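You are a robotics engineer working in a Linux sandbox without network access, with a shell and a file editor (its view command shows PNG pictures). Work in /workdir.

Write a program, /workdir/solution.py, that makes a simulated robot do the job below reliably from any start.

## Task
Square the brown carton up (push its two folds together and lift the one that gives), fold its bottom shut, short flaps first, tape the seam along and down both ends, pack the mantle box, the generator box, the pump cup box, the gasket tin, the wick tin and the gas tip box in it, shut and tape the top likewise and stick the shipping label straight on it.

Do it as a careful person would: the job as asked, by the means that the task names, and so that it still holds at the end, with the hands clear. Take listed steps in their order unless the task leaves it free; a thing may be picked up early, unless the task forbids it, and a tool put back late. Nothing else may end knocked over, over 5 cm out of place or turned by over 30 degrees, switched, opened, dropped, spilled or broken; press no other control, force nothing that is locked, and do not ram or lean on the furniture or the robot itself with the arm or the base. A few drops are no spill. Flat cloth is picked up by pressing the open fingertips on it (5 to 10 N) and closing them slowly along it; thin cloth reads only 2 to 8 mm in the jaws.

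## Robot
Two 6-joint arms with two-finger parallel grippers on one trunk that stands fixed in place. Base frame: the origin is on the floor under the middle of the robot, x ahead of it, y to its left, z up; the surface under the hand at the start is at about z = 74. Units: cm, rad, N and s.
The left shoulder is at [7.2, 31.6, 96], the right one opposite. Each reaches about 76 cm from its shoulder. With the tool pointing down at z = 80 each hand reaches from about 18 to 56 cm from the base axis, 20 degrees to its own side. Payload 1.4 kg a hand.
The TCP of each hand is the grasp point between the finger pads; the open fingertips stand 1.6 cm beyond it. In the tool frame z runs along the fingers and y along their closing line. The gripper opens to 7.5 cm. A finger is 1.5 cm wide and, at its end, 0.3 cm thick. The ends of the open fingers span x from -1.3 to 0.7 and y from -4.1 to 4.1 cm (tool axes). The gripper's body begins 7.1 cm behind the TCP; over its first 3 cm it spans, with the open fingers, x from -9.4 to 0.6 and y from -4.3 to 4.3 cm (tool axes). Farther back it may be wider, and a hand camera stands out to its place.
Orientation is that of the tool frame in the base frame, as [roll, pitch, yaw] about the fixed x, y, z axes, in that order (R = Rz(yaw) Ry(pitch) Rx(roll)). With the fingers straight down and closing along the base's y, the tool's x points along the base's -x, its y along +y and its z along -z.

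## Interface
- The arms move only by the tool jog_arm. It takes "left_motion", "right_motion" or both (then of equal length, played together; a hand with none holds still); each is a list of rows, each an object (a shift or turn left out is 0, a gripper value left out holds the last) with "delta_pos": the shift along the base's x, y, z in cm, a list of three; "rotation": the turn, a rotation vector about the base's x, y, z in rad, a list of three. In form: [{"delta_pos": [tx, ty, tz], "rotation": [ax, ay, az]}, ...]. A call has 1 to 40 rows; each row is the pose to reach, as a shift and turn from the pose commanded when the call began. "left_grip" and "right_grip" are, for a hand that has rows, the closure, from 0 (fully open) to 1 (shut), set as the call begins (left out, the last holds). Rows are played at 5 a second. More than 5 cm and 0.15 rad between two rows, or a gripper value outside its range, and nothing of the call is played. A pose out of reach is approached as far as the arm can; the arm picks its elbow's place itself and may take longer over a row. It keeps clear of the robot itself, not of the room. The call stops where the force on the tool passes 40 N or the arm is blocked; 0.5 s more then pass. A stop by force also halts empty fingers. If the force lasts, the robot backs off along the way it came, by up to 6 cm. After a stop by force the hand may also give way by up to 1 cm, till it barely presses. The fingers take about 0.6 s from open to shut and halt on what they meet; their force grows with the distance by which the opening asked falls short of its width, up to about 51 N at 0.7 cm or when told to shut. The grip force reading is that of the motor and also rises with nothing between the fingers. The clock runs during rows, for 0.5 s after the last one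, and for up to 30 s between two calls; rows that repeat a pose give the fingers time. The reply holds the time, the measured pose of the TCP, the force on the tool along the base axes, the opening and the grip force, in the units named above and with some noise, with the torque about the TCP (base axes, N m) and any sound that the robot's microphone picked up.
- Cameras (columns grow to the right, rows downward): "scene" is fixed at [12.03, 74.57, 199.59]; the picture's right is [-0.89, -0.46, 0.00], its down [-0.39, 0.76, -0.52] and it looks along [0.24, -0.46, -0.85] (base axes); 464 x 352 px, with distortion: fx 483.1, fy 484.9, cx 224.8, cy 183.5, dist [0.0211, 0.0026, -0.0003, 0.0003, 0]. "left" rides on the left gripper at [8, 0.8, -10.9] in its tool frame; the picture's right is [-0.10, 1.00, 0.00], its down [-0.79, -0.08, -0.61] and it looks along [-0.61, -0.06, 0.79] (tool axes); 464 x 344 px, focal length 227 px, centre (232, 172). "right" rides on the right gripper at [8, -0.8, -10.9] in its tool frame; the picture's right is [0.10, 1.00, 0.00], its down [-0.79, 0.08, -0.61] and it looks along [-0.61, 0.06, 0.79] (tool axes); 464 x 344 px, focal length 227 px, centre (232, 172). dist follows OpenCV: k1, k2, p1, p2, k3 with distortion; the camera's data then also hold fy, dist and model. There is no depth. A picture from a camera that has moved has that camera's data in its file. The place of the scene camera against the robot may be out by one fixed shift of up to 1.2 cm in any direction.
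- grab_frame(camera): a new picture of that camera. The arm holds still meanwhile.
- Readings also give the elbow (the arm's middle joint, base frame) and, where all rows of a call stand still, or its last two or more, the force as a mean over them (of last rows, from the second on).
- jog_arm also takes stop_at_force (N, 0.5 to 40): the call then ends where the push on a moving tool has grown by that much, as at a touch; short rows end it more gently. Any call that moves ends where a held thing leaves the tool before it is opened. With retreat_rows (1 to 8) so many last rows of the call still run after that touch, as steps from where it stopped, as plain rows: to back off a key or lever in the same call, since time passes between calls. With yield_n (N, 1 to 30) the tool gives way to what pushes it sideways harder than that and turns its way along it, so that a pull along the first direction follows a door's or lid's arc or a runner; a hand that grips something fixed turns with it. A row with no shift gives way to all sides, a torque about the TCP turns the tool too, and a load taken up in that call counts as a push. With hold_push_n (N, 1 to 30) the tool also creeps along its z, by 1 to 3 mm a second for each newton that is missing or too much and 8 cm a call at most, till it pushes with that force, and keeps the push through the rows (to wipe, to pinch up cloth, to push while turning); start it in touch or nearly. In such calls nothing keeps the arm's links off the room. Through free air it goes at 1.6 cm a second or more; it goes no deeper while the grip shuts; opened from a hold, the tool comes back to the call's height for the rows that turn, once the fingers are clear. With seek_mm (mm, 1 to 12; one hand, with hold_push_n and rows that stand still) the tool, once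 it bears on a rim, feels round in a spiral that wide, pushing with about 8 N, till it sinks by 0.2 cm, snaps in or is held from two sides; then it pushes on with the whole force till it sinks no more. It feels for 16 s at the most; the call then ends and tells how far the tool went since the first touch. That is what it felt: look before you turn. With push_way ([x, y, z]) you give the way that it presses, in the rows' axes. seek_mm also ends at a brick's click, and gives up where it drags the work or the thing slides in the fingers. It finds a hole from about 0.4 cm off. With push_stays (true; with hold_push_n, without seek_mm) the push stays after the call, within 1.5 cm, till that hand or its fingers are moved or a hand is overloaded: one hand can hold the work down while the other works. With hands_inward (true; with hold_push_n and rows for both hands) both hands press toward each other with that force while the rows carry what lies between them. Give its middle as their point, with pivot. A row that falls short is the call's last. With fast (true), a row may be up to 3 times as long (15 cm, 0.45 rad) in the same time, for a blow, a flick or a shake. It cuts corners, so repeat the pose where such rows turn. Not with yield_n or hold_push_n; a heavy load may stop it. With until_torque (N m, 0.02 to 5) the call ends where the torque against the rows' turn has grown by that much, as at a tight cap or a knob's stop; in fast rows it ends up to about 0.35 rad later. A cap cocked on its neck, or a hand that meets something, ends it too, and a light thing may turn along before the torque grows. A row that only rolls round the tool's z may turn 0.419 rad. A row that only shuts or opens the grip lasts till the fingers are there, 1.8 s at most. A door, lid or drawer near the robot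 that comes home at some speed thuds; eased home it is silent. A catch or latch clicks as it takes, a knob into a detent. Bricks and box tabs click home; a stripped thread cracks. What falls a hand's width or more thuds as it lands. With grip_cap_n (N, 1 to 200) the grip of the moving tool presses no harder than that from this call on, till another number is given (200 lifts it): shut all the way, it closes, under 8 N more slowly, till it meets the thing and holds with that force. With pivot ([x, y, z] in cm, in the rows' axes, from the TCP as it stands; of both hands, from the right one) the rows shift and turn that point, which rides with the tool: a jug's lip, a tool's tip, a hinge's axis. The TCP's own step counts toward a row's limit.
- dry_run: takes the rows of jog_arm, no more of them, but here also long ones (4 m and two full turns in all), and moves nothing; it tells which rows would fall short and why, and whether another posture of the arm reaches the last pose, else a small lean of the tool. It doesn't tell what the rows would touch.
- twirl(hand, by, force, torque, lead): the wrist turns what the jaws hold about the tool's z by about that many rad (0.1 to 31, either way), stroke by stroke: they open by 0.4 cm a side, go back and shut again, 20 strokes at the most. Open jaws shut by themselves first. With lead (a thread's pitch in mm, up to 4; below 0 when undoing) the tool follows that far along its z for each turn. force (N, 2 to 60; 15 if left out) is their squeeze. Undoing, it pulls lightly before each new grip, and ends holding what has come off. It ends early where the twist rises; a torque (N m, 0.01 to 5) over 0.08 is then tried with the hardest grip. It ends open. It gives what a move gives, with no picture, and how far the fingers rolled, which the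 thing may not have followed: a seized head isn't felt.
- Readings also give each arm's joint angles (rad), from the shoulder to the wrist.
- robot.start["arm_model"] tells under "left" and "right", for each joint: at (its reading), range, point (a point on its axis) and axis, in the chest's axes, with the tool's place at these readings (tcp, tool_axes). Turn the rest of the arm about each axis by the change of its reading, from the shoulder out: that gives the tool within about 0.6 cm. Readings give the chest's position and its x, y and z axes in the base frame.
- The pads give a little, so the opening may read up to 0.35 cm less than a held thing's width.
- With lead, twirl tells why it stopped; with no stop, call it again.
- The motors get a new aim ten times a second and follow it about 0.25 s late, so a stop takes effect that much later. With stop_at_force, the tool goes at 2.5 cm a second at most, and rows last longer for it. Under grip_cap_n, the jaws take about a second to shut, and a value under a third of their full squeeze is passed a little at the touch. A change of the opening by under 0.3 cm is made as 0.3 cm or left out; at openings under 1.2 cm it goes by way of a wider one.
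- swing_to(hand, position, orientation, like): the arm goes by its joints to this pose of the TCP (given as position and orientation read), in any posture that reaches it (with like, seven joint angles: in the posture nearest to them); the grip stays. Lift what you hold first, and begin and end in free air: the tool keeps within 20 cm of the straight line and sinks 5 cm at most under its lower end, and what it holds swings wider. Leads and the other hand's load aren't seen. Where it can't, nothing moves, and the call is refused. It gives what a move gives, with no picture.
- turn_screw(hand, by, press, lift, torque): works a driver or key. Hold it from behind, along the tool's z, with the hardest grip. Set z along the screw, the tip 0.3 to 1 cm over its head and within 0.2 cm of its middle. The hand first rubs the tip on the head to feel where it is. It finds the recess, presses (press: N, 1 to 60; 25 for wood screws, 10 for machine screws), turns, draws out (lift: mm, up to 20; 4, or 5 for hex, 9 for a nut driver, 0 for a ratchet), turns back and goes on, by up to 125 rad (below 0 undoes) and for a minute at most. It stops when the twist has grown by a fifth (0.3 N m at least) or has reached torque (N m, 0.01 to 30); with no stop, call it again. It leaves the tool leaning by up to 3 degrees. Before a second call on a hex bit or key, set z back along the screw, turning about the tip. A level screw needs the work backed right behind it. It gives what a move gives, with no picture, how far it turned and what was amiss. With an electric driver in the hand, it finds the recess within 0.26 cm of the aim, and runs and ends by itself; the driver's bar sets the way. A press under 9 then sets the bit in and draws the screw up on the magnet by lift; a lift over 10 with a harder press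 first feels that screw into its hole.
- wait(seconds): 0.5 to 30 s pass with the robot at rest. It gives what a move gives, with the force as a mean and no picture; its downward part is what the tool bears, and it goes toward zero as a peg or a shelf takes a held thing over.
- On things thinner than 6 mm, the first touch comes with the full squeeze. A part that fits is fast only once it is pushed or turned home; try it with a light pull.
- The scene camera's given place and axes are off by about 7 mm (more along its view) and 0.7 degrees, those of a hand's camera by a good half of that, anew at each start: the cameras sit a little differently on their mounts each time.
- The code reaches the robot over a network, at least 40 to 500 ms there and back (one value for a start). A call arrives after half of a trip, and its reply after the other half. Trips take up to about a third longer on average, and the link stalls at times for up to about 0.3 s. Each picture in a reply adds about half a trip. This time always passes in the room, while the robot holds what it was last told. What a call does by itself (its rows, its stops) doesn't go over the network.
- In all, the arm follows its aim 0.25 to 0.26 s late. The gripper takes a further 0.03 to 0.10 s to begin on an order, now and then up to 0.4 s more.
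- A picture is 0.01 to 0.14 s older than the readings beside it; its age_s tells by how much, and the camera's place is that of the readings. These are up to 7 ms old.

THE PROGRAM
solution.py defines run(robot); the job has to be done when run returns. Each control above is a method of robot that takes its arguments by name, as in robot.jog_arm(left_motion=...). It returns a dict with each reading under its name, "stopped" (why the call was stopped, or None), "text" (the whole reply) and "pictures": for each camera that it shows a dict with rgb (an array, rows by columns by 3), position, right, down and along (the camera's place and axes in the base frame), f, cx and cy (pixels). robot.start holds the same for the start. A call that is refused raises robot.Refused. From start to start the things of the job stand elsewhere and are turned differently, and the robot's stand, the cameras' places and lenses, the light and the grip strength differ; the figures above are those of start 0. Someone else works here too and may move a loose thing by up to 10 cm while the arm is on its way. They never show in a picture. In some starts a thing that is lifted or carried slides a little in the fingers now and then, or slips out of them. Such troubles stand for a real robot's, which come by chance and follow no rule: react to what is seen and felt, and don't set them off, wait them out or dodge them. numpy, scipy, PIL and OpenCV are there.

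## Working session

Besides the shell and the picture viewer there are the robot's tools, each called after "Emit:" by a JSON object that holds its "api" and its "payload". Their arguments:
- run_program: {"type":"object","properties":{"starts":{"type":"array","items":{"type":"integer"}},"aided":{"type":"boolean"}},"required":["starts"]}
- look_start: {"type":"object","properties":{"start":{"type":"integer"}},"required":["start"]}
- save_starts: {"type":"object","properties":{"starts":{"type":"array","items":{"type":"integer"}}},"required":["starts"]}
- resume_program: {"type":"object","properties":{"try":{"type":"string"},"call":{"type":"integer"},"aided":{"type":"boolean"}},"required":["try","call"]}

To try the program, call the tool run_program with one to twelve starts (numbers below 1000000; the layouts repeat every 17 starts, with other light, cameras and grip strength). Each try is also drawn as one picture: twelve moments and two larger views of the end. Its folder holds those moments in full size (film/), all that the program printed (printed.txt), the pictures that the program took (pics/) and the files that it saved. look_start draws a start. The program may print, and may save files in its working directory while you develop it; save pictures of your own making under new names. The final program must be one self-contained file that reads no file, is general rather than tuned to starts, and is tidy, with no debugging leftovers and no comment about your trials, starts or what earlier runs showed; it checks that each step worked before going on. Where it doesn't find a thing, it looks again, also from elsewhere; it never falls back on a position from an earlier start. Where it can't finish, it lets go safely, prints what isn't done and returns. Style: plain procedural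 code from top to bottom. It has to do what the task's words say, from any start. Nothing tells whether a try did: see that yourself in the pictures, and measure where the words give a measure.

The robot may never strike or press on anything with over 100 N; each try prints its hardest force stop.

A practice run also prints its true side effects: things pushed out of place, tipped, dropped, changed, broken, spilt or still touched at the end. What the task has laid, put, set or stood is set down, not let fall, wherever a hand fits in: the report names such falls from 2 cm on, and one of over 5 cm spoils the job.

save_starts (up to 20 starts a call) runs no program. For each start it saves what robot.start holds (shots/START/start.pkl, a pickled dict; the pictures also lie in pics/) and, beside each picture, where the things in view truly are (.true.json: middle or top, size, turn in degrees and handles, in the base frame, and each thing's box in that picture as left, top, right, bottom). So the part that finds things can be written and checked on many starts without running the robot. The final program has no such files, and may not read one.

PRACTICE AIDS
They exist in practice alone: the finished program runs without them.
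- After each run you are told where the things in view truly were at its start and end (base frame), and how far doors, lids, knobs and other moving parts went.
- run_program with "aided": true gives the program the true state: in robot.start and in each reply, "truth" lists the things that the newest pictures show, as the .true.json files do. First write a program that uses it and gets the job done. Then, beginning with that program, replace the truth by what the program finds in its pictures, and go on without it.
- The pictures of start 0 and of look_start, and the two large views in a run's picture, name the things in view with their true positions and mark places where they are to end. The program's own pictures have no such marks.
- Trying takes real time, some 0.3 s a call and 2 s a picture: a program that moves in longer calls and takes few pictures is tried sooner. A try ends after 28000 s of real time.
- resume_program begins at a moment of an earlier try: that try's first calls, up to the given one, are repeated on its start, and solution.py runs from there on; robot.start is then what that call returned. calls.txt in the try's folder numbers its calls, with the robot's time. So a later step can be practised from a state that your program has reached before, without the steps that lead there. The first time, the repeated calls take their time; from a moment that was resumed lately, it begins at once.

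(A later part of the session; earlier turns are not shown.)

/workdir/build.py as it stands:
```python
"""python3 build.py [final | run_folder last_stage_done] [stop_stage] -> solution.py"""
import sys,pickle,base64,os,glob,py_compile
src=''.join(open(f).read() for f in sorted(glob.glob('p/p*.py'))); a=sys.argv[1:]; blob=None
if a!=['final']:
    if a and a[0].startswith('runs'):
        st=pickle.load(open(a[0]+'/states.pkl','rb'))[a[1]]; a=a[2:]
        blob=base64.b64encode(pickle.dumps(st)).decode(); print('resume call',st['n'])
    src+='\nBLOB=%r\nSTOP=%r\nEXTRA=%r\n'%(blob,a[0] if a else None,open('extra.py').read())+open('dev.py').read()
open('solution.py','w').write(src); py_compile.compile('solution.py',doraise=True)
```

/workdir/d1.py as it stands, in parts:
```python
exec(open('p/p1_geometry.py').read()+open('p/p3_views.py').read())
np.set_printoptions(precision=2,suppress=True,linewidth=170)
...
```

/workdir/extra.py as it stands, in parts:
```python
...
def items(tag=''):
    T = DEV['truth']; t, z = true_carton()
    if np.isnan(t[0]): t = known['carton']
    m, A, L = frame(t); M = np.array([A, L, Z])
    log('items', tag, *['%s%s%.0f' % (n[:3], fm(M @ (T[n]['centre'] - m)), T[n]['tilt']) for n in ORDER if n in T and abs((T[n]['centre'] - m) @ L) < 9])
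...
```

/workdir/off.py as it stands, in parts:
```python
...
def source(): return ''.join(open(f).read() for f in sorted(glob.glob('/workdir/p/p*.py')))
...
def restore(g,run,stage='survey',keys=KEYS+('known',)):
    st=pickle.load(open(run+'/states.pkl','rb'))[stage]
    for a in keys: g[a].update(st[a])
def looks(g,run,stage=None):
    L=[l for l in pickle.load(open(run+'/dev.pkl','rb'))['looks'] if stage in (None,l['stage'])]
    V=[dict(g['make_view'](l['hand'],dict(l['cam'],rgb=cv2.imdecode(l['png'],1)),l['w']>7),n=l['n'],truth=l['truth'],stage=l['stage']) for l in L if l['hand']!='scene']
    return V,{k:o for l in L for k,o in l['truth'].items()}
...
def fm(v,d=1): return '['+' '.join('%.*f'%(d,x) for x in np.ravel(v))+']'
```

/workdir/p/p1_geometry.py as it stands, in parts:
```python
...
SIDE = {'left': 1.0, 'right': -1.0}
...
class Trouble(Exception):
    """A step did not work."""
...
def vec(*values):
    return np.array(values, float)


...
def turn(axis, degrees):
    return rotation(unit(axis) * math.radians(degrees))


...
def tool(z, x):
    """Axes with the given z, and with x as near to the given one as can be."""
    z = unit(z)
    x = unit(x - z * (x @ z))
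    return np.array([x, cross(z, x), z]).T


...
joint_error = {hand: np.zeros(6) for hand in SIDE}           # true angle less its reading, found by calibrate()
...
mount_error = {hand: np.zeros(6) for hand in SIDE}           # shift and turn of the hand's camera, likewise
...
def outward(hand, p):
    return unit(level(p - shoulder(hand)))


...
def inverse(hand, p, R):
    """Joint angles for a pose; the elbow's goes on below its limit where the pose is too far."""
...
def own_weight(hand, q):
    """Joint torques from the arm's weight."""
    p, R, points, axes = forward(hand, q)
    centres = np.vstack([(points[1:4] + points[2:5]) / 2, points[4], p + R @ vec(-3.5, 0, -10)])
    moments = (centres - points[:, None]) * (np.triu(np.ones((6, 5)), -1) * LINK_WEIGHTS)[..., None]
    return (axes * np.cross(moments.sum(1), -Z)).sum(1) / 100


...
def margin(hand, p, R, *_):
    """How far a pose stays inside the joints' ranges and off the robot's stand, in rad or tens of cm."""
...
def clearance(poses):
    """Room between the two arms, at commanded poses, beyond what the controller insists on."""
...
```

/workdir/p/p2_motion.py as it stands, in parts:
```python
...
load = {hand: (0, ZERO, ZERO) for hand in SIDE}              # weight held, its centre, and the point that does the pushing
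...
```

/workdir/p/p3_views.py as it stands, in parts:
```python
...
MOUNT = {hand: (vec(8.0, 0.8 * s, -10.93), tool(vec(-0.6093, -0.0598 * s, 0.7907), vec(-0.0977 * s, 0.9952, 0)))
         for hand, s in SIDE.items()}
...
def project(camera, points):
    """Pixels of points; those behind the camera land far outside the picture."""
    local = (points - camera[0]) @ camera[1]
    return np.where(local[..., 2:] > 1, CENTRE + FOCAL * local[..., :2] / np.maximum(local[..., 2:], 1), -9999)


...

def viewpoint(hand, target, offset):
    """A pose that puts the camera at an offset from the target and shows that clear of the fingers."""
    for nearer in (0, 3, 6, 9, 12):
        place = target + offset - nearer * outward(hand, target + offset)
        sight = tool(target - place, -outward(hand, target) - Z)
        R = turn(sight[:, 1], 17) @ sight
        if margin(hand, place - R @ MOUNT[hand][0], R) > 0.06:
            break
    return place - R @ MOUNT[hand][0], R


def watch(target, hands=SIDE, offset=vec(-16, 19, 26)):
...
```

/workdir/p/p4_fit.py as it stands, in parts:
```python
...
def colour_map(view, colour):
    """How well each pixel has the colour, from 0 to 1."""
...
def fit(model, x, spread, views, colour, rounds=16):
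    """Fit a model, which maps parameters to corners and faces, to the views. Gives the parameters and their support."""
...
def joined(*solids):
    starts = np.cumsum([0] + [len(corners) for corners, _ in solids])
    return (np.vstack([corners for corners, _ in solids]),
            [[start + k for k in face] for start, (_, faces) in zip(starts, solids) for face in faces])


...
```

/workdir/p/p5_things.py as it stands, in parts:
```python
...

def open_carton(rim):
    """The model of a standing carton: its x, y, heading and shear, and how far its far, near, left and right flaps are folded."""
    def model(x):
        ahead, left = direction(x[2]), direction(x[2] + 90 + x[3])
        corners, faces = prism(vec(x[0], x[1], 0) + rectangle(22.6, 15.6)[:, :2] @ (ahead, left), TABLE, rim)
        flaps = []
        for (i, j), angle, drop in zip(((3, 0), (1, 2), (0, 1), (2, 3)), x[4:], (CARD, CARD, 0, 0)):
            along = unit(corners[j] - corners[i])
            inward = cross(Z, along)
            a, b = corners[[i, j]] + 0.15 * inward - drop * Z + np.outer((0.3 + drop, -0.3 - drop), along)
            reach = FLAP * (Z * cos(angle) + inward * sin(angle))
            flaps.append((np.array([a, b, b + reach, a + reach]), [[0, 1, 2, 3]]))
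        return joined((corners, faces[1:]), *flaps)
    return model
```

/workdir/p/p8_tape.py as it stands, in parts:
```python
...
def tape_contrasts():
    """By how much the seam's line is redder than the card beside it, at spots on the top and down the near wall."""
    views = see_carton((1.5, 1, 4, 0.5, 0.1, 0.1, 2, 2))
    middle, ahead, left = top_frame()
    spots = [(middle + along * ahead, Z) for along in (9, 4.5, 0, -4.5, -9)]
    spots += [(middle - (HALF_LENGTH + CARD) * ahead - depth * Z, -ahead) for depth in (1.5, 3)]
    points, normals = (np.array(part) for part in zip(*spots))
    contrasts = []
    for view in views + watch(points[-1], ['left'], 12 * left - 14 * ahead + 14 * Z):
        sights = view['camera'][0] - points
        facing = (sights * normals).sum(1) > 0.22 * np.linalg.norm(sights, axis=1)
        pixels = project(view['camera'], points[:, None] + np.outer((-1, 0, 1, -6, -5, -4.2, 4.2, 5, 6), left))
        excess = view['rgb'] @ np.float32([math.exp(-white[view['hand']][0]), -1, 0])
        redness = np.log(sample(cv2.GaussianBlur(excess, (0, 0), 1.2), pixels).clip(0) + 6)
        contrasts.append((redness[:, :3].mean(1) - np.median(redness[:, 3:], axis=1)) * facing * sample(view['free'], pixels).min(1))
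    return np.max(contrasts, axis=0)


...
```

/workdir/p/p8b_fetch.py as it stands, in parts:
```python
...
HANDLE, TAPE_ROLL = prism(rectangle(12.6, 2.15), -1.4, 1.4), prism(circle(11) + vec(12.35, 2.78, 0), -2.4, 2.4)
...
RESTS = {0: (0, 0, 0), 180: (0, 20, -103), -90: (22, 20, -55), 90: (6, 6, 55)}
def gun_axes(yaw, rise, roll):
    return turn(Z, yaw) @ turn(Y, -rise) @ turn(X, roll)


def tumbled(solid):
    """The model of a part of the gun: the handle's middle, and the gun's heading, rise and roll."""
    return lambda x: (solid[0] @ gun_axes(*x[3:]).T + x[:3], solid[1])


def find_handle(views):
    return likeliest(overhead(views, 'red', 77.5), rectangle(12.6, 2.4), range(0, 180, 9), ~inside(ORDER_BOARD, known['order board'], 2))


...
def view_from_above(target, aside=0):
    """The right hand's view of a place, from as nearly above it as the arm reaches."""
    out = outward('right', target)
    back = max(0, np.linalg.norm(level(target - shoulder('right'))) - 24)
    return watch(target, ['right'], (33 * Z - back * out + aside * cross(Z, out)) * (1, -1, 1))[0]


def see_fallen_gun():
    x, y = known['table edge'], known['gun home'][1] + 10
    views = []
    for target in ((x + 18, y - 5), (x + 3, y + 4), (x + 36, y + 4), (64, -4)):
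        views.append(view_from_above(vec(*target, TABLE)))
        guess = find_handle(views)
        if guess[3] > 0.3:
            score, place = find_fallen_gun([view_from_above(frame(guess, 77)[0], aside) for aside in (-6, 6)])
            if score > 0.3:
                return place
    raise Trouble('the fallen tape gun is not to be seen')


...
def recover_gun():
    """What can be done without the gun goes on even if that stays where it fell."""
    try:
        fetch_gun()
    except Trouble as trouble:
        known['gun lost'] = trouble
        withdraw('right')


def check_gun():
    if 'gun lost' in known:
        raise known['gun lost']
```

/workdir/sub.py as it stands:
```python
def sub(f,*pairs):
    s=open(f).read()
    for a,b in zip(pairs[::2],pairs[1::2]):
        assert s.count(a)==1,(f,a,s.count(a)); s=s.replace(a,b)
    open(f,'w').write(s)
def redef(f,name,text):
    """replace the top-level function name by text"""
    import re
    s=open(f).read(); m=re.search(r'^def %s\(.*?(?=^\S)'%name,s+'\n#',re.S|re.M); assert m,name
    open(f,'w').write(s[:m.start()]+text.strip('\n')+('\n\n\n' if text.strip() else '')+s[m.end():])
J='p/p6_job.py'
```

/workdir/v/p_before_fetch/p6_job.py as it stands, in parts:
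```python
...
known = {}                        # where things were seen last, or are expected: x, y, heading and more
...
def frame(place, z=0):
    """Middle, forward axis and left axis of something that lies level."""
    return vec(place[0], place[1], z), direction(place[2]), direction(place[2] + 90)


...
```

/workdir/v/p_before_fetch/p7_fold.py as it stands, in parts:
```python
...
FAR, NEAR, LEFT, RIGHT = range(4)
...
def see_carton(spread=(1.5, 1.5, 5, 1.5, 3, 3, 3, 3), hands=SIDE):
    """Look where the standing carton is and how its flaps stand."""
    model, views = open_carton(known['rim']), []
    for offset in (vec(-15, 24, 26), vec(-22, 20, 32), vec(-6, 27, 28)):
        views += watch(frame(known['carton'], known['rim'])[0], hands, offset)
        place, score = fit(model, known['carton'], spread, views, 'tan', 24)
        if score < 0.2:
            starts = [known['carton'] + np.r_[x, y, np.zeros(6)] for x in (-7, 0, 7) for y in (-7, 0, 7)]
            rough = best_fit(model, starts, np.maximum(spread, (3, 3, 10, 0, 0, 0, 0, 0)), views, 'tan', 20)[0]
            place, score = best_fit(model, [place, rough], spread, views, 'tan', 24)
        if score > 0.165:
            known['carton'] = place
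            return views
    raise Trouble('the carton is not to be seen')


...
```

View /workdir/runs/144_start17/film.png

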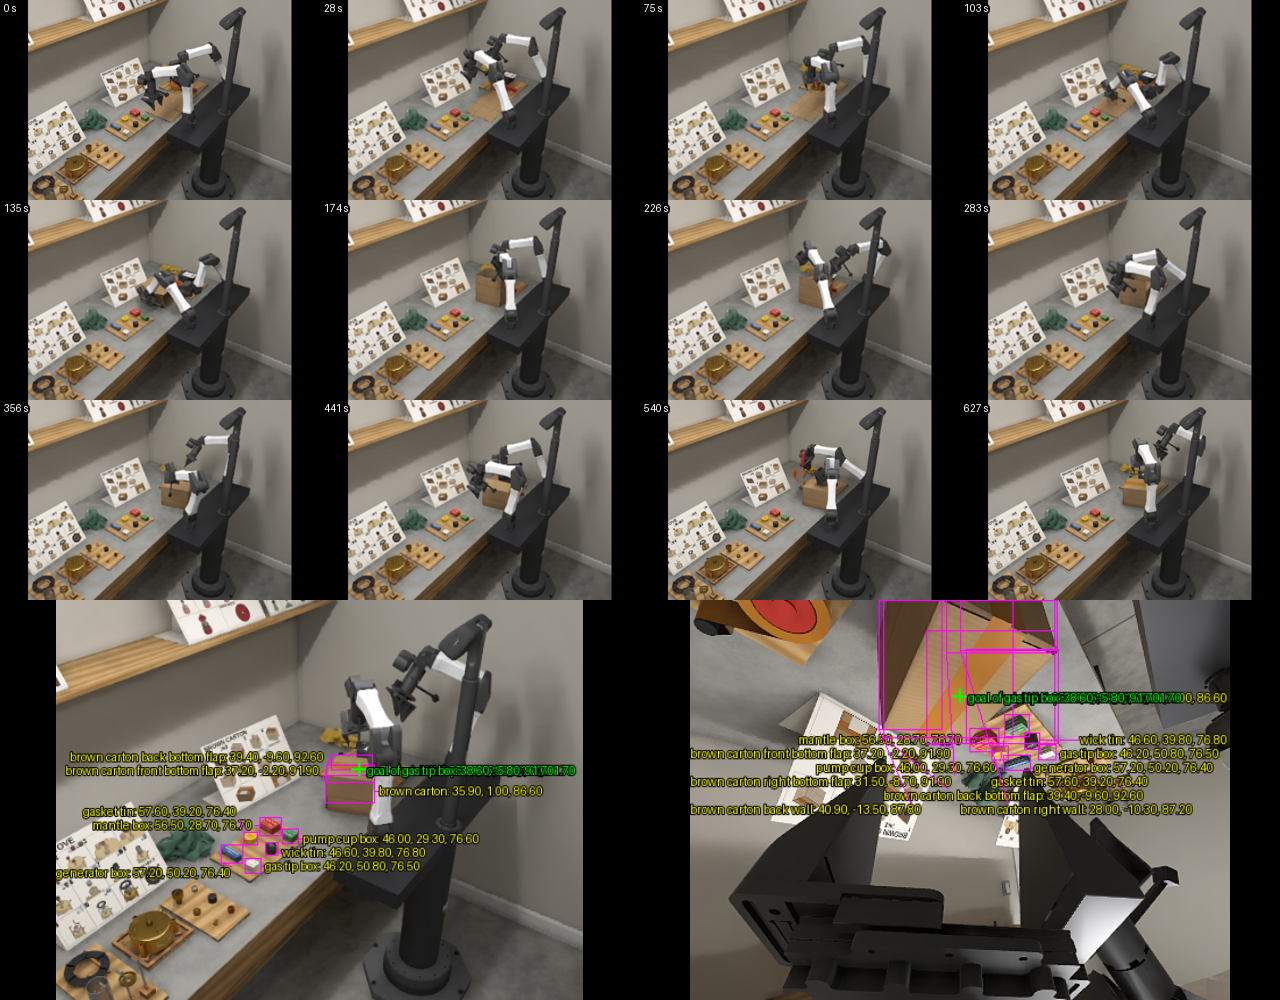

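```bash
cd /workdir && cat > an37.py <<'E'
from off import *
G={}; exec(source(),G); globals().update({k:v for k,v in G.items() if not k.startswith('__')})
run='runs/144_start17'
st=pickle.load(open(run+'/states.pkl','rb')); print(list(st))
restore(G,run,list(st)[-1]); V,T=looks(G,run); V=V[-2:]; print([v['n'] for v in V], fm(known['carton']))
x=known['carton'].copy(); x[4:]=90; model=open_carton(known['rim'])
for sp in ((1.5, 1, 4, 0.5, 0.1, 0.1, 2, 2),(2, 2, 8, 2, 0.1, 0.1, 2, 2)):
    p,s=fit(model,x,sp,V,'tan',24); print(fm(p),s)
ims=[]
for v in V:
    im=v['rgb'].copy(); c,f=model(p); px=project(v['camera'],c)
    for face in f: cv2.polylines(im,[px[face].astype(np.int32)],True,(0,255,0),1)
    ims.append(im)
cv2.imwrite('v/a.png',np.hstack(ims)[...,::-1])
for off in (vec(-15, 24, 26), vec(-22, 20, 32), vec(-6, 27, 28)):
    print([round(margin(h,*viewpoint(h,frame(x,known['rim'])[0],off*(1,SIDE[h],1))),2) for h in SIDE])
E
python3 an37.py; grep -hE '^[0-9]+ carton' runs/143_*/log.txt | awk '{for(i=1;i<=NF;i++) if($i=="true") print $(i-1)}' | sort -n | awk '{a[NR]=$1} END{print NR, a[1],a[2],a[3],a[5],a[10],a[int(NR/2)],a[NR]}'
```

```text
['178']
[254, 255] [38.9 -5.8 15.0 -4.7 90.0 90.4 52.5 64.0]
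[38.6 -5.6 19.0 -4.4 90.0 90.0 90.7 89.6] 0.11625252787948974
[38.8 -5.3 20.3 -2.8 90.0 90.0 91.0 89.5] 0.14046598964341706
[np.float64(0.17), np.float64(0.08)]
[np.float64(-0.13), np.float64(-0.23)]
[np.float64(0.05), np.float64(-0.07)]
217 0.19 0.21 0.21 0.22 0.22 0.27 0.37
```

View /workdir/v/a.png

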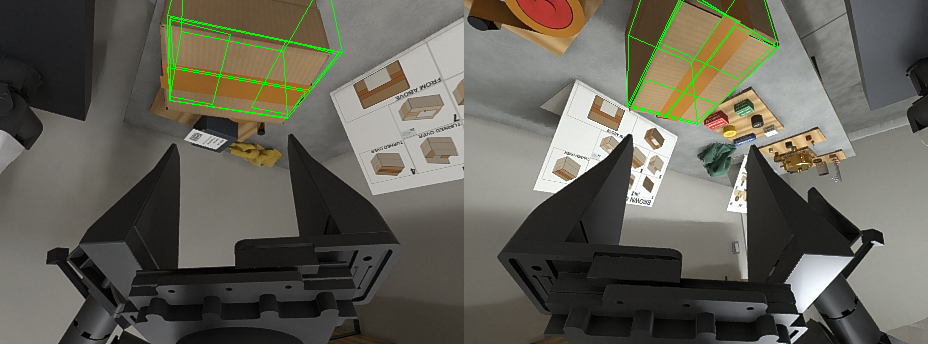

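```bash
cd /workdir && cat >> an37.py <<'E'
print()
for x0 in ([38.6,-5.8,21,-2.5,90,90,90,90],):
  for sp in ((.3,.3,.5,.3,.1,.1,.5,.5),(1,1,2,2,.1,.1,2,2)):
    p,s=fit(model,x0,sp,V,'tan',24); print(fm(p),s,[round(fit(model,x0,sp,[v],'tan',24)[1],2) for v in V])
ims=[]
for v in V:
    im=cv2.resize(v['rgb'][:150,100:380],None,fx=2.5,fy=2.5); c,f=model(np.array(x0,float)); px=(project(v['camera'],c)-(100,0))*2.5
    for face in f: cv2.polylines(im,[px[face].astype(np.int32)],True,(0,255,0),1)
    ims.append(np.vstack([im,cv2.resize(np.dstack([colour_map(v,'tan')[:150,100:380]*255]*3).astype(np.uint8),None,fx=2.5,fy=2.5)]))
cv2.imwrite('v/a.png',np.hstack(ims)[...,::-1])
E
python3 an37.py | tail -2
```

```text
[38.8 -5.4 20.9 -2.4 90.0 90.0 90.0 90.0] 0.12867320091953008 [np.float64(0.1), np.float64(0.21)]
[38.7 -5.4 20.9 0.4 90.0 90.0 91.1 89.3] 0.13458487095833535 [np.float64(0.12), np.float64(0.24)]
```

View /workdir/v/a.png

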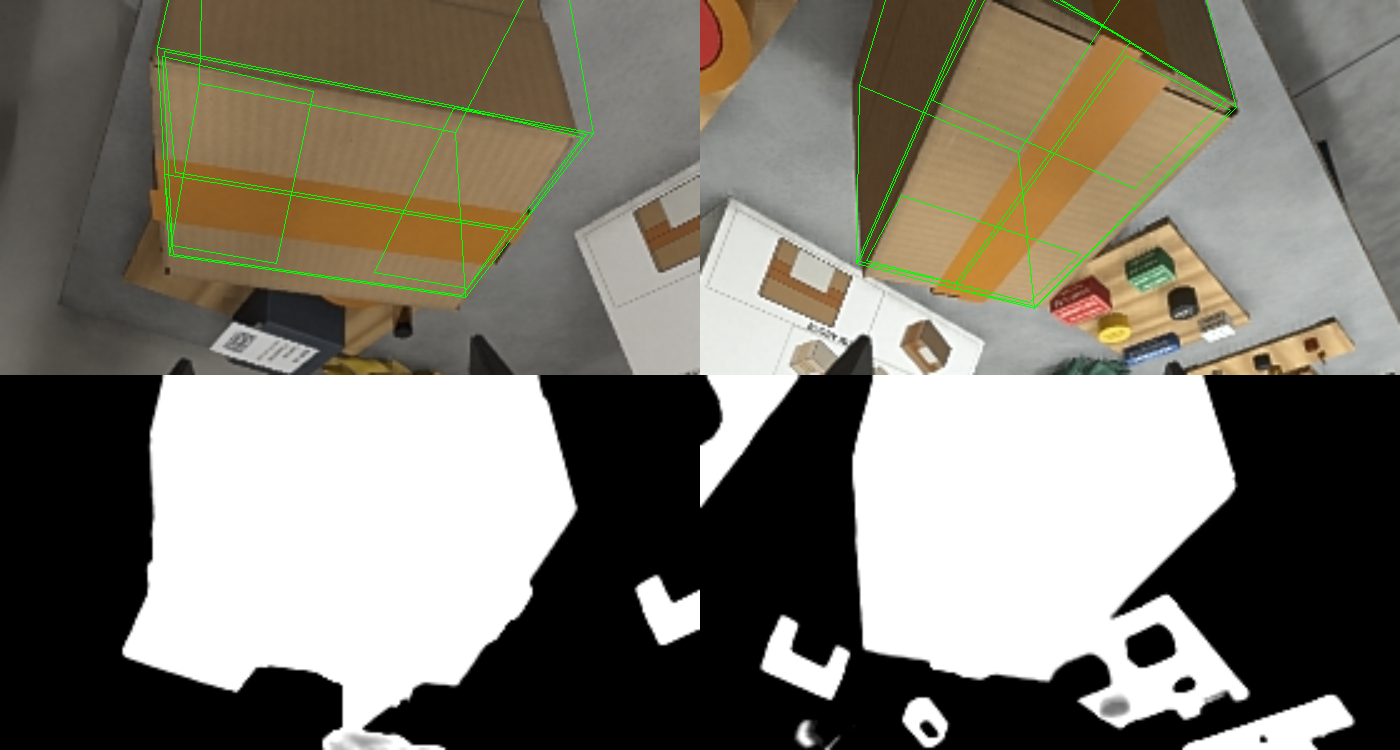

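```bash
cd /workdir && cat > an38.py <<'E'
from off import *
G={}; exec(source(),G); globals().update({k:v for k,v in G.items() if not k.startswith('__')})
run='runs/144_start17'
restore(G,run,'178'); V,T=looks(G,run)
D=pickle.load(open(run+'/dev.pkl','rb'))
for n,stage,r,now,am,hands,*_ in D['log']:
    if n in (176,253,252): print(n,hands,fm(np.delete(r['left_joint angles'],2),3),fm(inverse('left',*now['left']),3),r['clock'], r['left_contact_force'],r['left_wrist_torque'])
for v in V:
    if v['hand']=='left': print(v['n'],fm(v['q'],3),fm(own_weight('left',v['q']),2))
print([ (l['n'],l['cam'].get('age_s')) for l in D['looks'] if l['hand']=='left'])
print(np.degrees(joint_error['left']),mount_error['left'])
model=open_carton(known['rim'])
for v in V[:2]: print(v['n'],v['hand'],fit(model,[39,-6,15,-2,88,89,53,53],(1,1,.3,.3,1,1,2,2),[v],'tan',24))
for v in V[-2:]: print(v['n'],v['hand'],fit(model,[38.6,-5.8,21,-2.5,90,90,90,90],(1,1,.3,.3,1,1,2,2),[v],'tan',24))
E
python3 an38.py
```

```text
176 ['left', 'right'] [0.700 0.009 1.269 1.292 1.377 -0.157] [0.709 0.014 1.260 1.298 1.384 -0.163] 423.0 [-2.0, 2.2, -4.3] [-0.05, 0.02, 0.05]
252 ['right'] [0.246 -0.047 1.772 1.061 1.016 -1.063] [0.245 -0.055 1.780 1.063 1.009 -1.071] 622.3 [1.9, -1.1, 0.5] [0.01, -0.02, 0.04]
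253 ['left', 'right'] [0.710 0.023 1.253 1.292 1.381 -0.155] [0.716 0.029 1.245 1.297 1.388 -0.145] 626.2 [-2.0, 2.7, -4.4] [-0.07, -0.05, -0.09]
177 [0.701 0.008 1.280 1.297 1.381 -0.155] [0.00 5.33 5.26 0.73 0.07 -0.01]
254 [0.710 0.023 1.262 1.297 1.384 -0.155] [0.00 5.45 5.25 0.73 0.07 -0.00]
[(177, 0.111), (254, 0.124)]
[-0.02 -0.07 -0.13  3.54  0.1  -0.23] [-0.05 -0.03 -0.55 -0.   -0.   -0.  ]
177 left (array([38.91, -6.65, 15.03, -2.  , 87.99, 88.92, 52.68, 53.2 ]), np.float64(0.2955506391318027))
178 right (array([39.24, -5.59, 14.93, -2.1 , 87.93, 88.86, 53.25, 53.22]), np.float64(0.37856448016956934))
254 left (array([38.12, -6.44, 21.01, -2.5 , 90.04, 90.  , 89.37, 89.92]), np.float64(0.11785068499960479))
255 right (array([39.  , -5.18, 20.97, -2.37, 89.97, 90.01, 90.02, 89.34]), np.float64(0.22296738286533693))
```

```bash
cd /workdir && cat > t.py <<'E'
from sub import *
redef('p/p3_views.py','viewpoint','''
def viewpoint(hand, target, offset):
    """A pose that puts the camera at an offset from the target, or near that, and shows the target clear of the fingers."""
    options = []
    for lower, nearer in itertools.product((0, 3, 6), (0, 3, 6, 9, 12, -3, -6, -9)):
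        place = target + offset - nearer * outward(hand, target + offset) - lower * Z
        sight = tool(target - place, -outward(hand, target) - Z)
        R = turn(sight[:, 1], 17) @ sight
        options.append((place - R @ MOUNT[hand][0], R))
    return max(options, key=lambda option: min(margin(hand, *option), 0.06))
''')
sub('p/p5_things.py','def open_carton(rim):','def open_carton(rim, shut=False):',
 "return joined((corners, faces[1:]), *flaps)","return joined((corners, faces[1:]), *flaps[2 * shut:])")
sub('p/p7_fold.py',"model, views = open_carton(known['rim']), []","model, views = open_carton(known['rim'], min(known['carton'][4 + LEFT:]) > 80), []",
 "        if score > 0.165:\n","        if score > 0.165 - 0.02 * (len(views) / len(hands) - 1):\n")
sub('p/p8_tape.py',"see_carton((1.5, 1, 4, 0.5, 0.1, 0.1, 2, 2))","see_carton((1.5, 1, 6, 2, 0.1, 0.1, 2, 2))")
E
python3 t.py; cat > an37.py <<'E'
from off import *
G={}; exec(source(),G); globals().update({k:v for k,v in G.items() if not k.startswith('__')})
run='runs/144_start17'
restore(G,run,'178'); V,T=looks(G,run); V=V[-2:]
x=known['carton'].copy(); x[4:]=90; model=open_carton(known['rim'],min(x[6:])>80)
for sp in ((1.5, 1, 4, 0.5, 0.1, 0.1, 2, 2),(1.5, 1, 6, 2, 0.1, 0.1, 2, 2)):
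    p,s=fit(model,x,sp,V,'tan',24); print(fm(p),s)
for t in ((38,-6,91.6),(46,4,84.3),(42,-15,84.3),(52,10,84.3),(36,-12,91.6)):
  print([[round(float(margin(h,*viewpoint(h,vec(*t),off*(1,SIDE[h],1)))),2) for h in SIDE]+[round(float(clearance({h:viewpoint(h,vec(*t),off*(1,SIDE[h],1)) for h in SIDE})))] for off in (vec(-15, 24, 26), vec(-22, 20, 32), vec(-6, 27, 28))])
E
python3 an37.py
```

```text
[37.7 -6.1 17.2 -4.5 90.0 90.0 90.6 90.5] 0.14275295430583007
[38.8 -5.3 20.3 -2.5 90.0 90.0 91.2 90.1] 0.1605148370716033
[[0.18, 0.07, 15], [0.2, 0.17, 7], [0.06, 0.07, 22]]
[[0.31, 0.29, 16], [0.18, 0.22, 6], [0.15, 0.19, 23]]
[[0.27, 0.1, 16], [0.09, 0.06, 6], [0.19, 0.1, 19]]
[[0.1, 0.17, 17], [0.08, 0.18, 10], [0.08, 0.17, 24]]
[[0.2, 0.1, 14], [0.07, 0.04, 15], [0.09, 0.09, 23]]
```

```bash
cd /workdir && sed -i "s/; _ts()$/; pass/" extra.py && python3 build.py runs/142_start23 169 tape_seam
```

```text
resume call 169
```

Emit:
{"api": "resume_program", "payload": {"try": "runs/142_start23", "call": 169, "aided": true}}

```text
start 23: the program ran to its end; ended at 509 s after 53 calls; force stops 0; side effects: or gun on the floor; picture: runs/145_start23/film.png
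truly, at the start (base frame, cm): brown carton middle [43.7, 7.5, 74.2], turned -93.0 degrees; mantle box middle [57.3, 40.2, 76.7], turned -99.0 degrees; brown carton inside top [39.3, 7.7, 81.8], turned -93.0 degrees; generator box middle [35.9, 42.5, 76.4], turned -99.0 degrees; pump cup box middle [55.9, 29.8, 76.6], turned -95.0 degrees; gasket tin middle [46.9, 42.1, 76.4], turned -100.0 degrees; wick tin middle [45.5, 31.1, 76.8], turned -95.0 degrees; gas tip box middle [34.5, 31.6, 76.5], turned -95.0 degrees; shipping label middle [44.4, -46.3, 82.7], turned -88.0 degrees; brown carton back bottom flap middle [34.2, -7.1, 75.1], turned to 0.0 degrees (shut 90.0, open 0.0); brown carton front bottom flap middle [34.9, 7.9, 74.2], turned to 0.0 degrees (shut 90.0, open 0.0); brown carton left bottom flap middle [35.4, 11.4, 74.8], turned to 0.0 degrees (shut 90.0, open 0.0); order board middle [45.7, 36.7, 74.6], turned -97.0 degrees; brown carton back wall middle [43.0, -7.5, 75.1], turned to 178.0 degrees (shut 90.0, open 0.0); brown carton left wall middle [43.9, 11.0, 74.8], turned to 2.0 degrees (shut 90.0, open 0.0); brown carton back top flap middle [51.9, -7.9, 75.1], turned to 0.0 degrees (shut 90.0, open 0.0)
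truly, at the end (base frame, cm): brown carton middle [37.4, 0.9, 86.6], turned -167.0 degrees; mantle box middle [57.3, 40.2, 76.7], turned -99.0 degrees; generator box middle [35.9, 42.5, 76.4], turned -99.0 degrees; pump cup box middle [55.9, 29.8, 76.6], turned -95.0 degrees; gasket tin middle [46.9, 42.1, 76.4], turned -100.0 degrees; wick tin middle [45.5, 31.1, 76.8], turned -95.0 degrees; gas tip box middle [34.5, 31.6, 76.5], turned -95.0 degrees; shipping label middle [44.4, -46.3, 82.7], turned -88.0 degrees; brown carton back bottom flap middle [39.8, -11.2, 94.0], turned to 53.1 degrees (shut 90.0, open 0.0); brown carton right bottom flap middle [31.8, -8.4, 91.3], turned to 89.8 degrees (shut 90.0, open 0.0); brown carton back wall middle [40.6, -14.2, 86.6], turned to 91.6 degrees (shut 90.0, open 0.0); brown carton right wall middle [28.1, -9.2, 86.6], turned to 88.4 degrees (shut 90.0, open 0.0); brown carton front bottom flap middle [38.1, -2.1, 94.0], turned to 53.1 degrees (shut 90.0, open 0.0); brown carton back top flap middle [40.5, -14.1, 77.8], turned to 1.5 degrees (shut 90.0, open 0.0); brown carton left bottom flap middle [46.1, -4.8, 91.3], turned to 89.7 degrees (shut 90.0, open 0.0); brown carton right top flap middle [28.1, -9.2, 78.2], turned to 0.9 degrees (shut 90.0, open 0.0)
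truly, parts that move: brown carton back bottom flap turns from 90 (shut) to 0 (open) degrees: 0 at the start, -11.6 to 90.3 on the way, 53.1 at the end; brown carton front bottom flap turns from 90 (shut) to 0 (open) degrees: 0 at the start, -1.5 to 90.3 on the way, 53.1 at the end; brown carton left bottom flap turns from 90 (shut) to 0 (open) degrees: 0 at the start, 0 to 167.5 on the way, 89.7 at the end; brown carton back wall turns from 90 (shut) to 0 (open) degrees: 178 at the start, 45 to 178 on the way, 91.6 at the end; brown carton left wall turns from 90 (shut) to 0 (open) degrees: 2 at the start, 2 to 135 on the way, 88.4 at the end; brown carton back top flap turns from 90 (shut) to 0 (open) degrees: 0 at the start, -1.4 to 6.3 on the way, 1.5 at the end; brown carton left top flap turns from 90 (shut) to 0 (open) degrees: 0 at the start, -1.7 to 0 on the way, -1.1 at the end; brown carton front top flap turns from 90 (shut) to 0 (open) degrees: 0 at the start, -2.6 to 4.5 on the way, 1.8 at the end
FAILED tape_seam 222 PicklingError("Can't pickle <class '<run_path>.Trouble'>: import of module '<run_path>' failed") keep:2102
```

```bash
cd /workdir && cat runs/145_start23/log.txt | cut -c1-200
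```

```text
169 -- tape_seam
178 carton [38.9 -6.5] [14 -3 90 90 53 50] 0.26 true [38.9 -6.6] [13 -2 90 90 53 53] z86.6
184 fallen seen [37.7 -28.0 76.7 177.0 4.5 2.1] true None
184 plan [39.6 -28.1 76.2] [-0.1 -0.0 -1.0] -> [35.4 -39.4 77.7] [0.0 0.0 -1.0]
189 ! stopped in row 10 (right hand): the held thing left the tool; the commanded pose is now the measured one 
198 fallen seen [35.4 -28.4 77.0 179.7 -0.7 2.5] true None
198 plan [37.4 -28.4 76.6] [0.0 -0.0 -1.0] -> [35.4 -39.4 77.7] [0.0 0.0 -1.0]
205 laying w2.18
210 !  heard: thud
211 laid
222 recovered the fallen tape gun is not to be seen
222 FAILED PicklingError("Can't pickle <class '<run_path>.Trouble'>: import of module '<run_path>' failed")
```

```bash
cd /workdir && cat > an39.py <<'E'
import sys
from off import *
G={}; exec(source(),G); globals().update({k:v for k,v in G.items() if not k.startswith('__')})
run='runs/145_start23'
restore(G,run,'178'); V,T=looks(G,run); print([v['n'] for v in V])
W=[v for v in V if v['n'] in (180,182,184)]
cv2.imwrite('v/a.png',np.vstack([np.hstack([v['rgb'] for v in W]),np.hstack([np.dstack([colour_map(v,'red')*255,colour_map(v,'orange')*255,0*colour_map(v,'red')]).astype(np.uint8) for v in W])])[...,::-1])
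views=W[1:]
x, y, angle, _ = find_handle(views); print(x,y,angle)
for end, roll in itertools.product((0, 180), RESTS):
    place, score = fit(tumbled(HANDLE), (x, y, 77.3, angle + end, RESTS[roll][0], roll), (1.2, 1.2, 1, 5, 5, 3), views, 'red', 12)
    print(fm(place),'%.2f %.2f'%(score,fit(tumbled(TAPE_ROLL), place, (0.4, 0.4, 0.4, 2, 3, 8), views, 'orange', 8)[1]))
E
python3 an39.py
```

```text
[177, 178, 180, 182, 184, 194, 196, 198, 213, 215, 217, 219]
37.60000000000002 -27.999999999999318 0.0
[37.7 -28.0 76.7 -3.0 -5.0 -2.1] 0.56 0.00
[37.6 -27.9 76.8 -3.2 -5.2 178.1] 0.46 0.10
[37.6 -28.2 75.8 -1.4 21.9 -94.3] 0.39 0.08
[37.6 -28.1 76.3 -3.1 2.2 87.7] 0.45 0.07
[37.7 -28.0 76.7 177.0 4.5 2.1] 0.56 0.02
[37.6 -28.0 76.8 176.8 5.2 181.9] 0.46 0.01
[37.6 -28.2 76.8 177.2 7.5 -85.7] 0.43 0.02
[37.6 -28.2 76.7 177.2 4.0 95.3] 0.46 0.02
```

View /workdir/v/a.png

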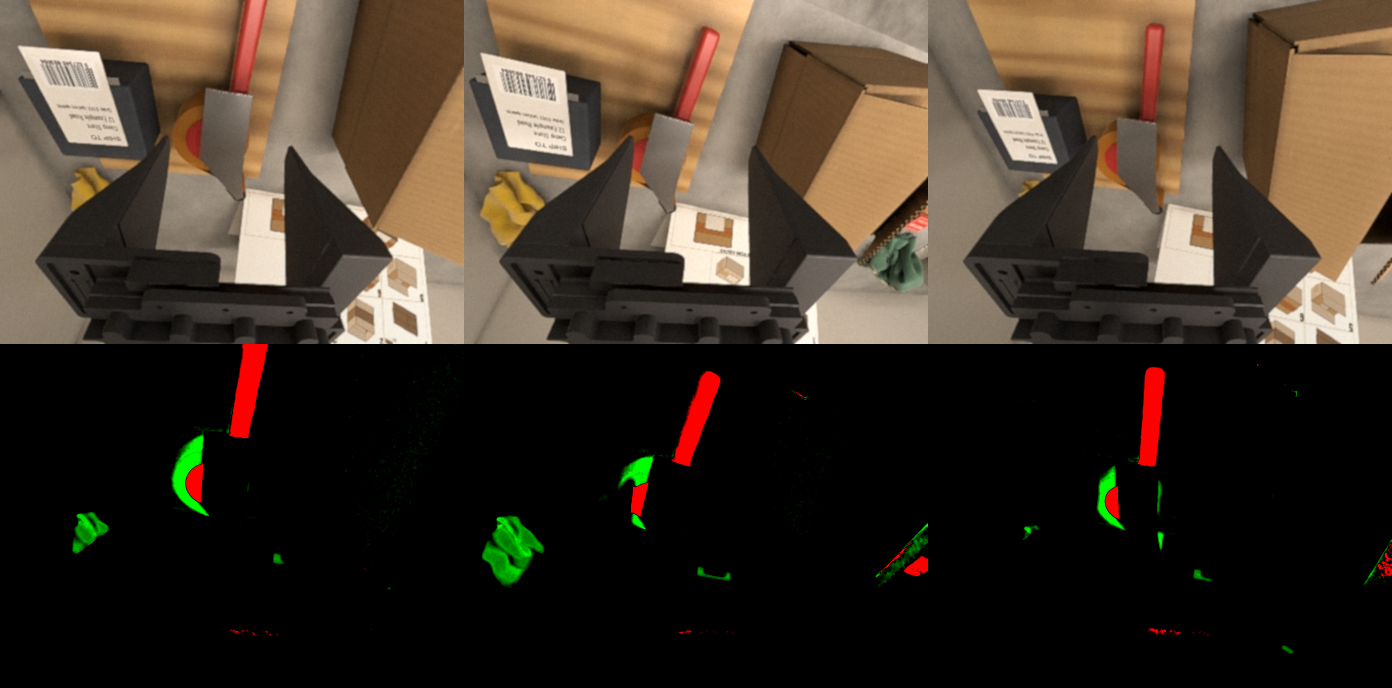

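```bash
cd /workdir && cat an32.py | head -20; cat > t.py <<'E'
from sub import *
F='p/p8b_fetch.py'
redef(F,'tumbled','''
def tumbled(solid):
    """The model of a part of the gun, seen from any side: the handle's middle, and the gun's heading, rise and roll."""
    corners, faces = solid
    return lambda x: (corners @ gun_axes(*x[3:]).T + x[:3], faces + [[len(faces[0]) + k for k in faces[0]]])
''')
redef(F,'find_fallen_gun','''
def find_fallen_gun(views):
    """The red handle tells where the gun lies, and the roll of tape which way round. Gives the place and how clear that is."""
    x, y, angle, _ = find_handle(views)
    options = []
    for end, roll in itertools.product((0, 180), RESTS):
        place, score = fit(tumbled(HANDLE), (x, y, 77.3, angle + end, RESTS[roll][0], roll), (1.2, 1.2, 1, 5, 5, 3), views, 'red', 12)
        options.append((place, min(1, score / 0.3) * fit(tumbled(TAPE_ROLL), place, (0.4, 0.4, 0.4, 2, 3, 8), views, 'orange', 8)[1]))
    print(fm([o[1] for o in options],2))
    return max(options, key=lambda option: option[1])
''')
E
python3 t.py; cat > an39.py <<'E'
import sys
from off import *
G={}; exec(source(),G); G['fm']=fm; globals().update({k:v for k,v in G.items() if not k.startswith('__')})
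run='runs/145_start23'
restore(G,run,'178'); V,T=looks(G,run)
W=[v for v in V if v['n'] in (180,182,184)]
for views in (W,W[1:]): p,s=find_fallen_gun(views); print(fm(p),'%.2f'%s)
run='runs/144_start17'
restore(G,run,'178'); V,T=looks(G,run)
p,s=find_fallen_gun([v for v in V if v['n'] in (188,190)]); print(fm(p),'%.2f'%s)
for k in (17,18,19,20,21,22,23,24,26):
    run='runs/142_start%d'%k; restore(G,run,'tape_seam'); V,T=looks(G,run,'tape_seam'); p,s=find_fallen_gun([v for v in V if v['hand']=='right'][-4:]); print(k,fm(p),'%.2f'%s)
E
python3 an39.py
```

```text
import sys,time
from off import *
G={}; exec(source(),G); globals().update({k:v for k,v in G.items() if not k.startswith('__')})
exec('''
HANDLE, TAPE_ROLL = prism(rectangle(12.6, 2.15), -1.4, 1.4), prism(circle(11) + vec(12.35, 2.78, 0), -2.4, 2.4)
def gun_axes(yaw, rise, roll):
    return turn(Z, yaw) @ turn(Y, -rise) @ turn(X, roll)
def tumbled(solid):
    return lambda x: (solid[0] @ gun_axes(*x[3:]).T + x[:3], solid[1])
def find_fallen_gun(views):
    x, y, angle, _ = likeliest(overhead(views, 'red', 77.5), rectangle(12.6, 2.4), range(0, 180, 9), ~inside(ORDER_BOARD, known['order board'], 2))
    handle, score = best_fit(tumbled(HANDLE), [(x, y, 77.5, angle, rise, 90 * (rise != 0)) for rise in (0, -22, 22)], (1.2, 1.2, 1, 5, 6, 5), views, 'red')
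    starts = [np.r_[handle[:3], handle[3] + 90 - 90 * end, end * handle[4], roll] for end in (1, -1) for roll in (0, 180, -90, 90)]
    F = sorted([fit(tumbled(TAPE_ROLL), s, (0.4, 0.4, 0.4, 2, 4, 8), views, 'orange', 8) for s in starts], key=lambda f:-f[1])
    return handle, score, F
''',G)
ims=[]
for s in map(int,sys.argv[1:]):
    run='runs/142_start%d'%s; restore(G,run,'fold_flaps'); V,T=looks(G,run,'tape_seam'); V=V[-4:]; T={k:o for v in V for k,o in v['truth'].items()}.get('red tape gun')
    t=time.time(); h,sc,F=G['find_fallen_gun'](V)
[0.00 0.13 0.06 0.09 0.02 0.01 0.01 0.03]
[37.6 -28.0 76.5 -3.5 -6.2 177.9] 0.13
[0.00 0.14 0.08 0.08 0.02 0.01 0.02 0.02]
[37.7 -28.0 76.7 -3.0 -5.0 177.9] 0.14
[0.03 0.09 0.05 0.09 0.33 -0.02 0.11 0.16]
[30.8 -25.1 78.3 351.9 0.1 -0.6] 0.33
[-0.01 0.03 0.02 0.02 -0.00 0.01 -0.00 0.01]
17 [39.7 -26.3 78.3 1.5 1.0 186.3] 0.03
[0.05 0.03 0.02 -0.02 -0.01 0.03 0.05 0.04]
18 [83.6 -14.6 76.5 23.2 -20.7 1.3] 0.05
[0.01 0.03 0.02 0.05 0.01 -0.00 0.01 0.01]
19 [32.9 -26.0 76.3 99.6 0.8 89.3] 0.05
[-0.00 0.03 0.00 0.01 -0.00 -0.00 -0.00 -0.00]
20 [24.5 -39.3 78.3 0.1 0.5 180.4] 0.03
[-0.00 0.00 -0.00 -0.01 0.04 0.03 0.16 0.07]
21 [59.7 -2.7 77.7 232.6 32.9 -91.0] 0.16
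[0.36 -0.02 0.11 0.05 0.01 0.02 0.02 0.03]
22 [37.5 -50.0 78.1 28.8 0.9 -1.3] 0.36
[0.00 0.18 0.08 0.09 -0.00 -0.00 -0.00 0.03]
23 [36.5 -27.9 77.5 -1.4 -2.8 181.4] 0.18
[-0.00 -0.00 0.01 0.01 0.01 0.03 0.01 0.01]
24 [64.4 8.7 76.7 295.5 4.7 179.9] 0.03
[0.29 -0.02 0.07 0.09 -0.00 -0.00 -0.00 -0.00]
26 [38.1 -25.1 77.0 17.7 -4.2 1.0] 0.29
```

```bash
cd /workdir && cat > t.py <<'E'
from sub import *
F='p/p8b_fetch.py'
sub(F,"    print(fm([o[1] for o in options],2))\n","",
"""            score, place = find_fallen_gun([view_from_above(frame(guess, 77)[0], aside) for aside in (-6, 6)])
            if score > 0.3:
""","""            middle, along, _ = frame(guess, 77)
            along = along * np.sign(along @ outward('right', middle))
            place, score = find_fallen_gun([view_from_above(middle + end * along, aside) for end, aside in ((-4, 0), (4, -6), (10, 5))])
            if score > 0.1:
""","known['gun lost'] = trouble","known['gun lost'] = str(trouble)","raise known['gun lost']","raise Trouble(known['gun lost'])")
E
python3 t.py; python3 build.py runs/142_start23 169 tape_seam
```

```text
resume call 169
```

Emit:
{"api": "resume_program", "payload": {"try": "runs/142_start23", "call": 169, "aided": true}}

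```text
start 23: the program ran to its end; ended at 460 s after 33 calls; force stops 1, the hardest at 40 N; side effects: none; picture: runs/146_start23/film.png
truly, at the start (base frame, cm): brown carton middle [43.7, 7.5, 74.2], turned -93.0 degrees; mantle box middle [57.3, 40.2, 76.7], turned -99.0 degrees; brown carton inside top [39.3, 7.7, 81.8], turned -93.0 degrees; generator box middle [35.9, 42.5, 76.4], turned -99.0 degrees; pump cup box middle [55.9, 29.8, 76.6], turned -95.0 degrees; gasket tin middle [46.9, 42.1, 76.4], turned -100.0 degrees; wick tin middle [45.5, 31.1, 76.8], turned -95.0 degrees; gas tip box middle [34.5, 31.6, 76.5], turned -95.0 degrees; shipping label middle [44.4, -46.3, 82.7], turned -88.0 degrees; brown carton back bottom flap middle [34.2, -7.1, 75.1], turned to 0.0 degrees (shut 90.0, open 0.0); brown carton front bottom flap middle [34.9, 7.9, 74.2], turned to 0.0 degrees (shut 90.0, open 0.0); brown carton left bottom flap middle [35.4, 11.4, 74.8], turned to 0.0 degrees (shut 90.0, open 0.0); order board middle [45.7, 36.7, 74.6], turned -97.0 degrees; brown carton back wall middle [43.0, -7.5, 75.1], turned to 178.0 degrees (shut 90.0, open 0.0); brown carton left wall middle [43.9, 11.0, 74.8], turned to 2.0 degrees (shut 90.0, open 0.0); brown carton back top flap middle [51.9, -7.9, 75.1], turned to 0.0 degrees (shut 90.0, open 0.0)
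truly, at the end (base frame, cm): brown carton middle [36.6, 1.9, 86.6], turned -163.0 degrees; mantle box middle [57.3, 40.2, 76.7], turned -99.0 degrees; brown carton inside top [38.8, -5.5, 91.1], turned -163.0 degrees; generator box middle [35.9, 42.5, 76.4], turned -99.0 degrees; pump cup box middle [55.9, 29.8, 76.6], turned -95.0 degrees; gasket tin middle [46.9, 42.1, 76.4], turned -100.0 degrees; wick tin middle [45.5, 31.1, 76.8], turned -95.0 degrees; gas tip box middle [34.5, 31.6, 76.5], turned -95.0 degrees; shipping label middle [44.4, -46.3, 82.7], turned -88.0 degrees; brown carton back bottom flap middle [39.5, -10.1, 94.0], turned to 52.9 degrees (shut 90.0, open 0.0); brown carton right bottom flap middle [31.5, -7.9, 91.3], turned to 89.8 degrees (shut 90.0, open 0.0); brown carton back wall middle [40.4, -13.0, 86.6], turned to 92.6 degrees (shut 90.0, open 0.0); brown carton right wall middle [27.8, -8.8, 86.6], turned to 87.4 degrees (shut 90.0, open 0.0); red tape gun middle [31.8, -18.9, 78.1], turned 0.0 degrees; brown carton front bottom flap middle [37.5, -1.1, 94.0], turned to 53.0 degrees (shut 90.0, open 0.0); brown carton back top flap middle [40.4, -13.0, 77.8], turned to 1.2 degrees (shut 90.0, open 0.0)
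truly, parts that move: brown carton back bottom flap turns from 90 (shut) to 0 (open) degrees: 0 at the start, 0 to 53.1 on the way, 52.9 at the end; brown carton front bottom flap turns from 90 (shut) to 0 (open) degrees: 0 at the start, 0 to 53.1 on the way, 53 at the end; brown carton left bottom flap turns from 90 (shut) to 0 (open) degrees: 0 at the start, 0 to 89.7 on the way, 89.7 at the end; brown carton back wall turns from 90 (shut) to 0 (open) degrees: 178 at the start, 91.6 to 178 on the way, 92.6 at the end; brown carton left wall turns from 90 (shut) to 0 (open) degrees: 2 at the start, 2 to 88.4 on the way, 88.4 at the end; brown carton back top flap turns from 90 (shut) to 0 (open) degrees: 0 at the start, 0 to 1.5 on the way, 1.2 at the end; brown carton right wall turns from 90 (shut) to 0 (open) degrees: 88.4 at the start, 87.4 to 88.4 on the way, 87.4 at the end; brown carton right top flap turns from 90 (shut) to 0 (open) degrees: 1 at the start, 1 to 1 on the way, 1 at the end
DONE 202 459.6
```

```bash
cd /workdir && cat runs/146_start23/log.txt | cut -c1-200
```

```text
169 -- tape_seam
178 carton [39.0 -6.5] [15 -3 90 90 53 65] 0.27 true [38.9 -6.6] [13 -2 90 90 53 53] z86.6
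186 fallen seen [37.0 -28.0 77.0 -3.0 -1.8 178.3] true ([46.2, -30.4, 77.9], [[37.0, -28.1, 77.3]], -4.0, 176)
186 plan [40.5 -28.2 76.5] [0.2 -0.0 -1.0] -> [38.6 -26.4 80.4] [0.3 1.0 -0.1]
189 ! stopped in row 8 (right hand): the force on the tool passed its limit at 40 N (the readings are from after the 
192 ! stopped in row 34 (right hand): the arm was blocked (forearm on something outside); the commanded pose is now  the right forearm leant on something, up to 11 N
192 laying w2.18
193 !  the right forearm leant on something, up to 41 N | hardest press of base, trunk or arm so far: 37 N
194 !  the right forearm leant on something, up to 40 N | hardest press of base, trunk or arm so far: 37 N
195 !  right hand out of reach, approached as far as the arm can: row 1 (row 1: the arm can't take that pose from this posture; short by 0.0 cm and 0.07 rad) | hardest press of base, trunk or arm so f
196 !  hardest press of base, trunk or arm so far: 37 N
197 !  right hand out of reach, approached as far as the arm can: row 1 (row 1: the arm can't take that pose from this posture; short by 0.0 cm and 0.07 rad) | hardest press of base, trunk or arm so f
198 !  hardest press of base, trunk or arm so far: 37 N
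199 !  hardest press of base, trunk or arm so far: 37 N
200 !  right hand out of reach, approached as far as the arm can: row 3 (row 3: joint 4 at its end (1 is at the shoulder); short by 0.8 cm and 0.052 rad) | hardest press of base, trunk or arm so far: 
201 !  hardest press of base, trunk or arm so far: 37 N
202 ! realign
202 recovered a pose is out of reach
202 DONE
```

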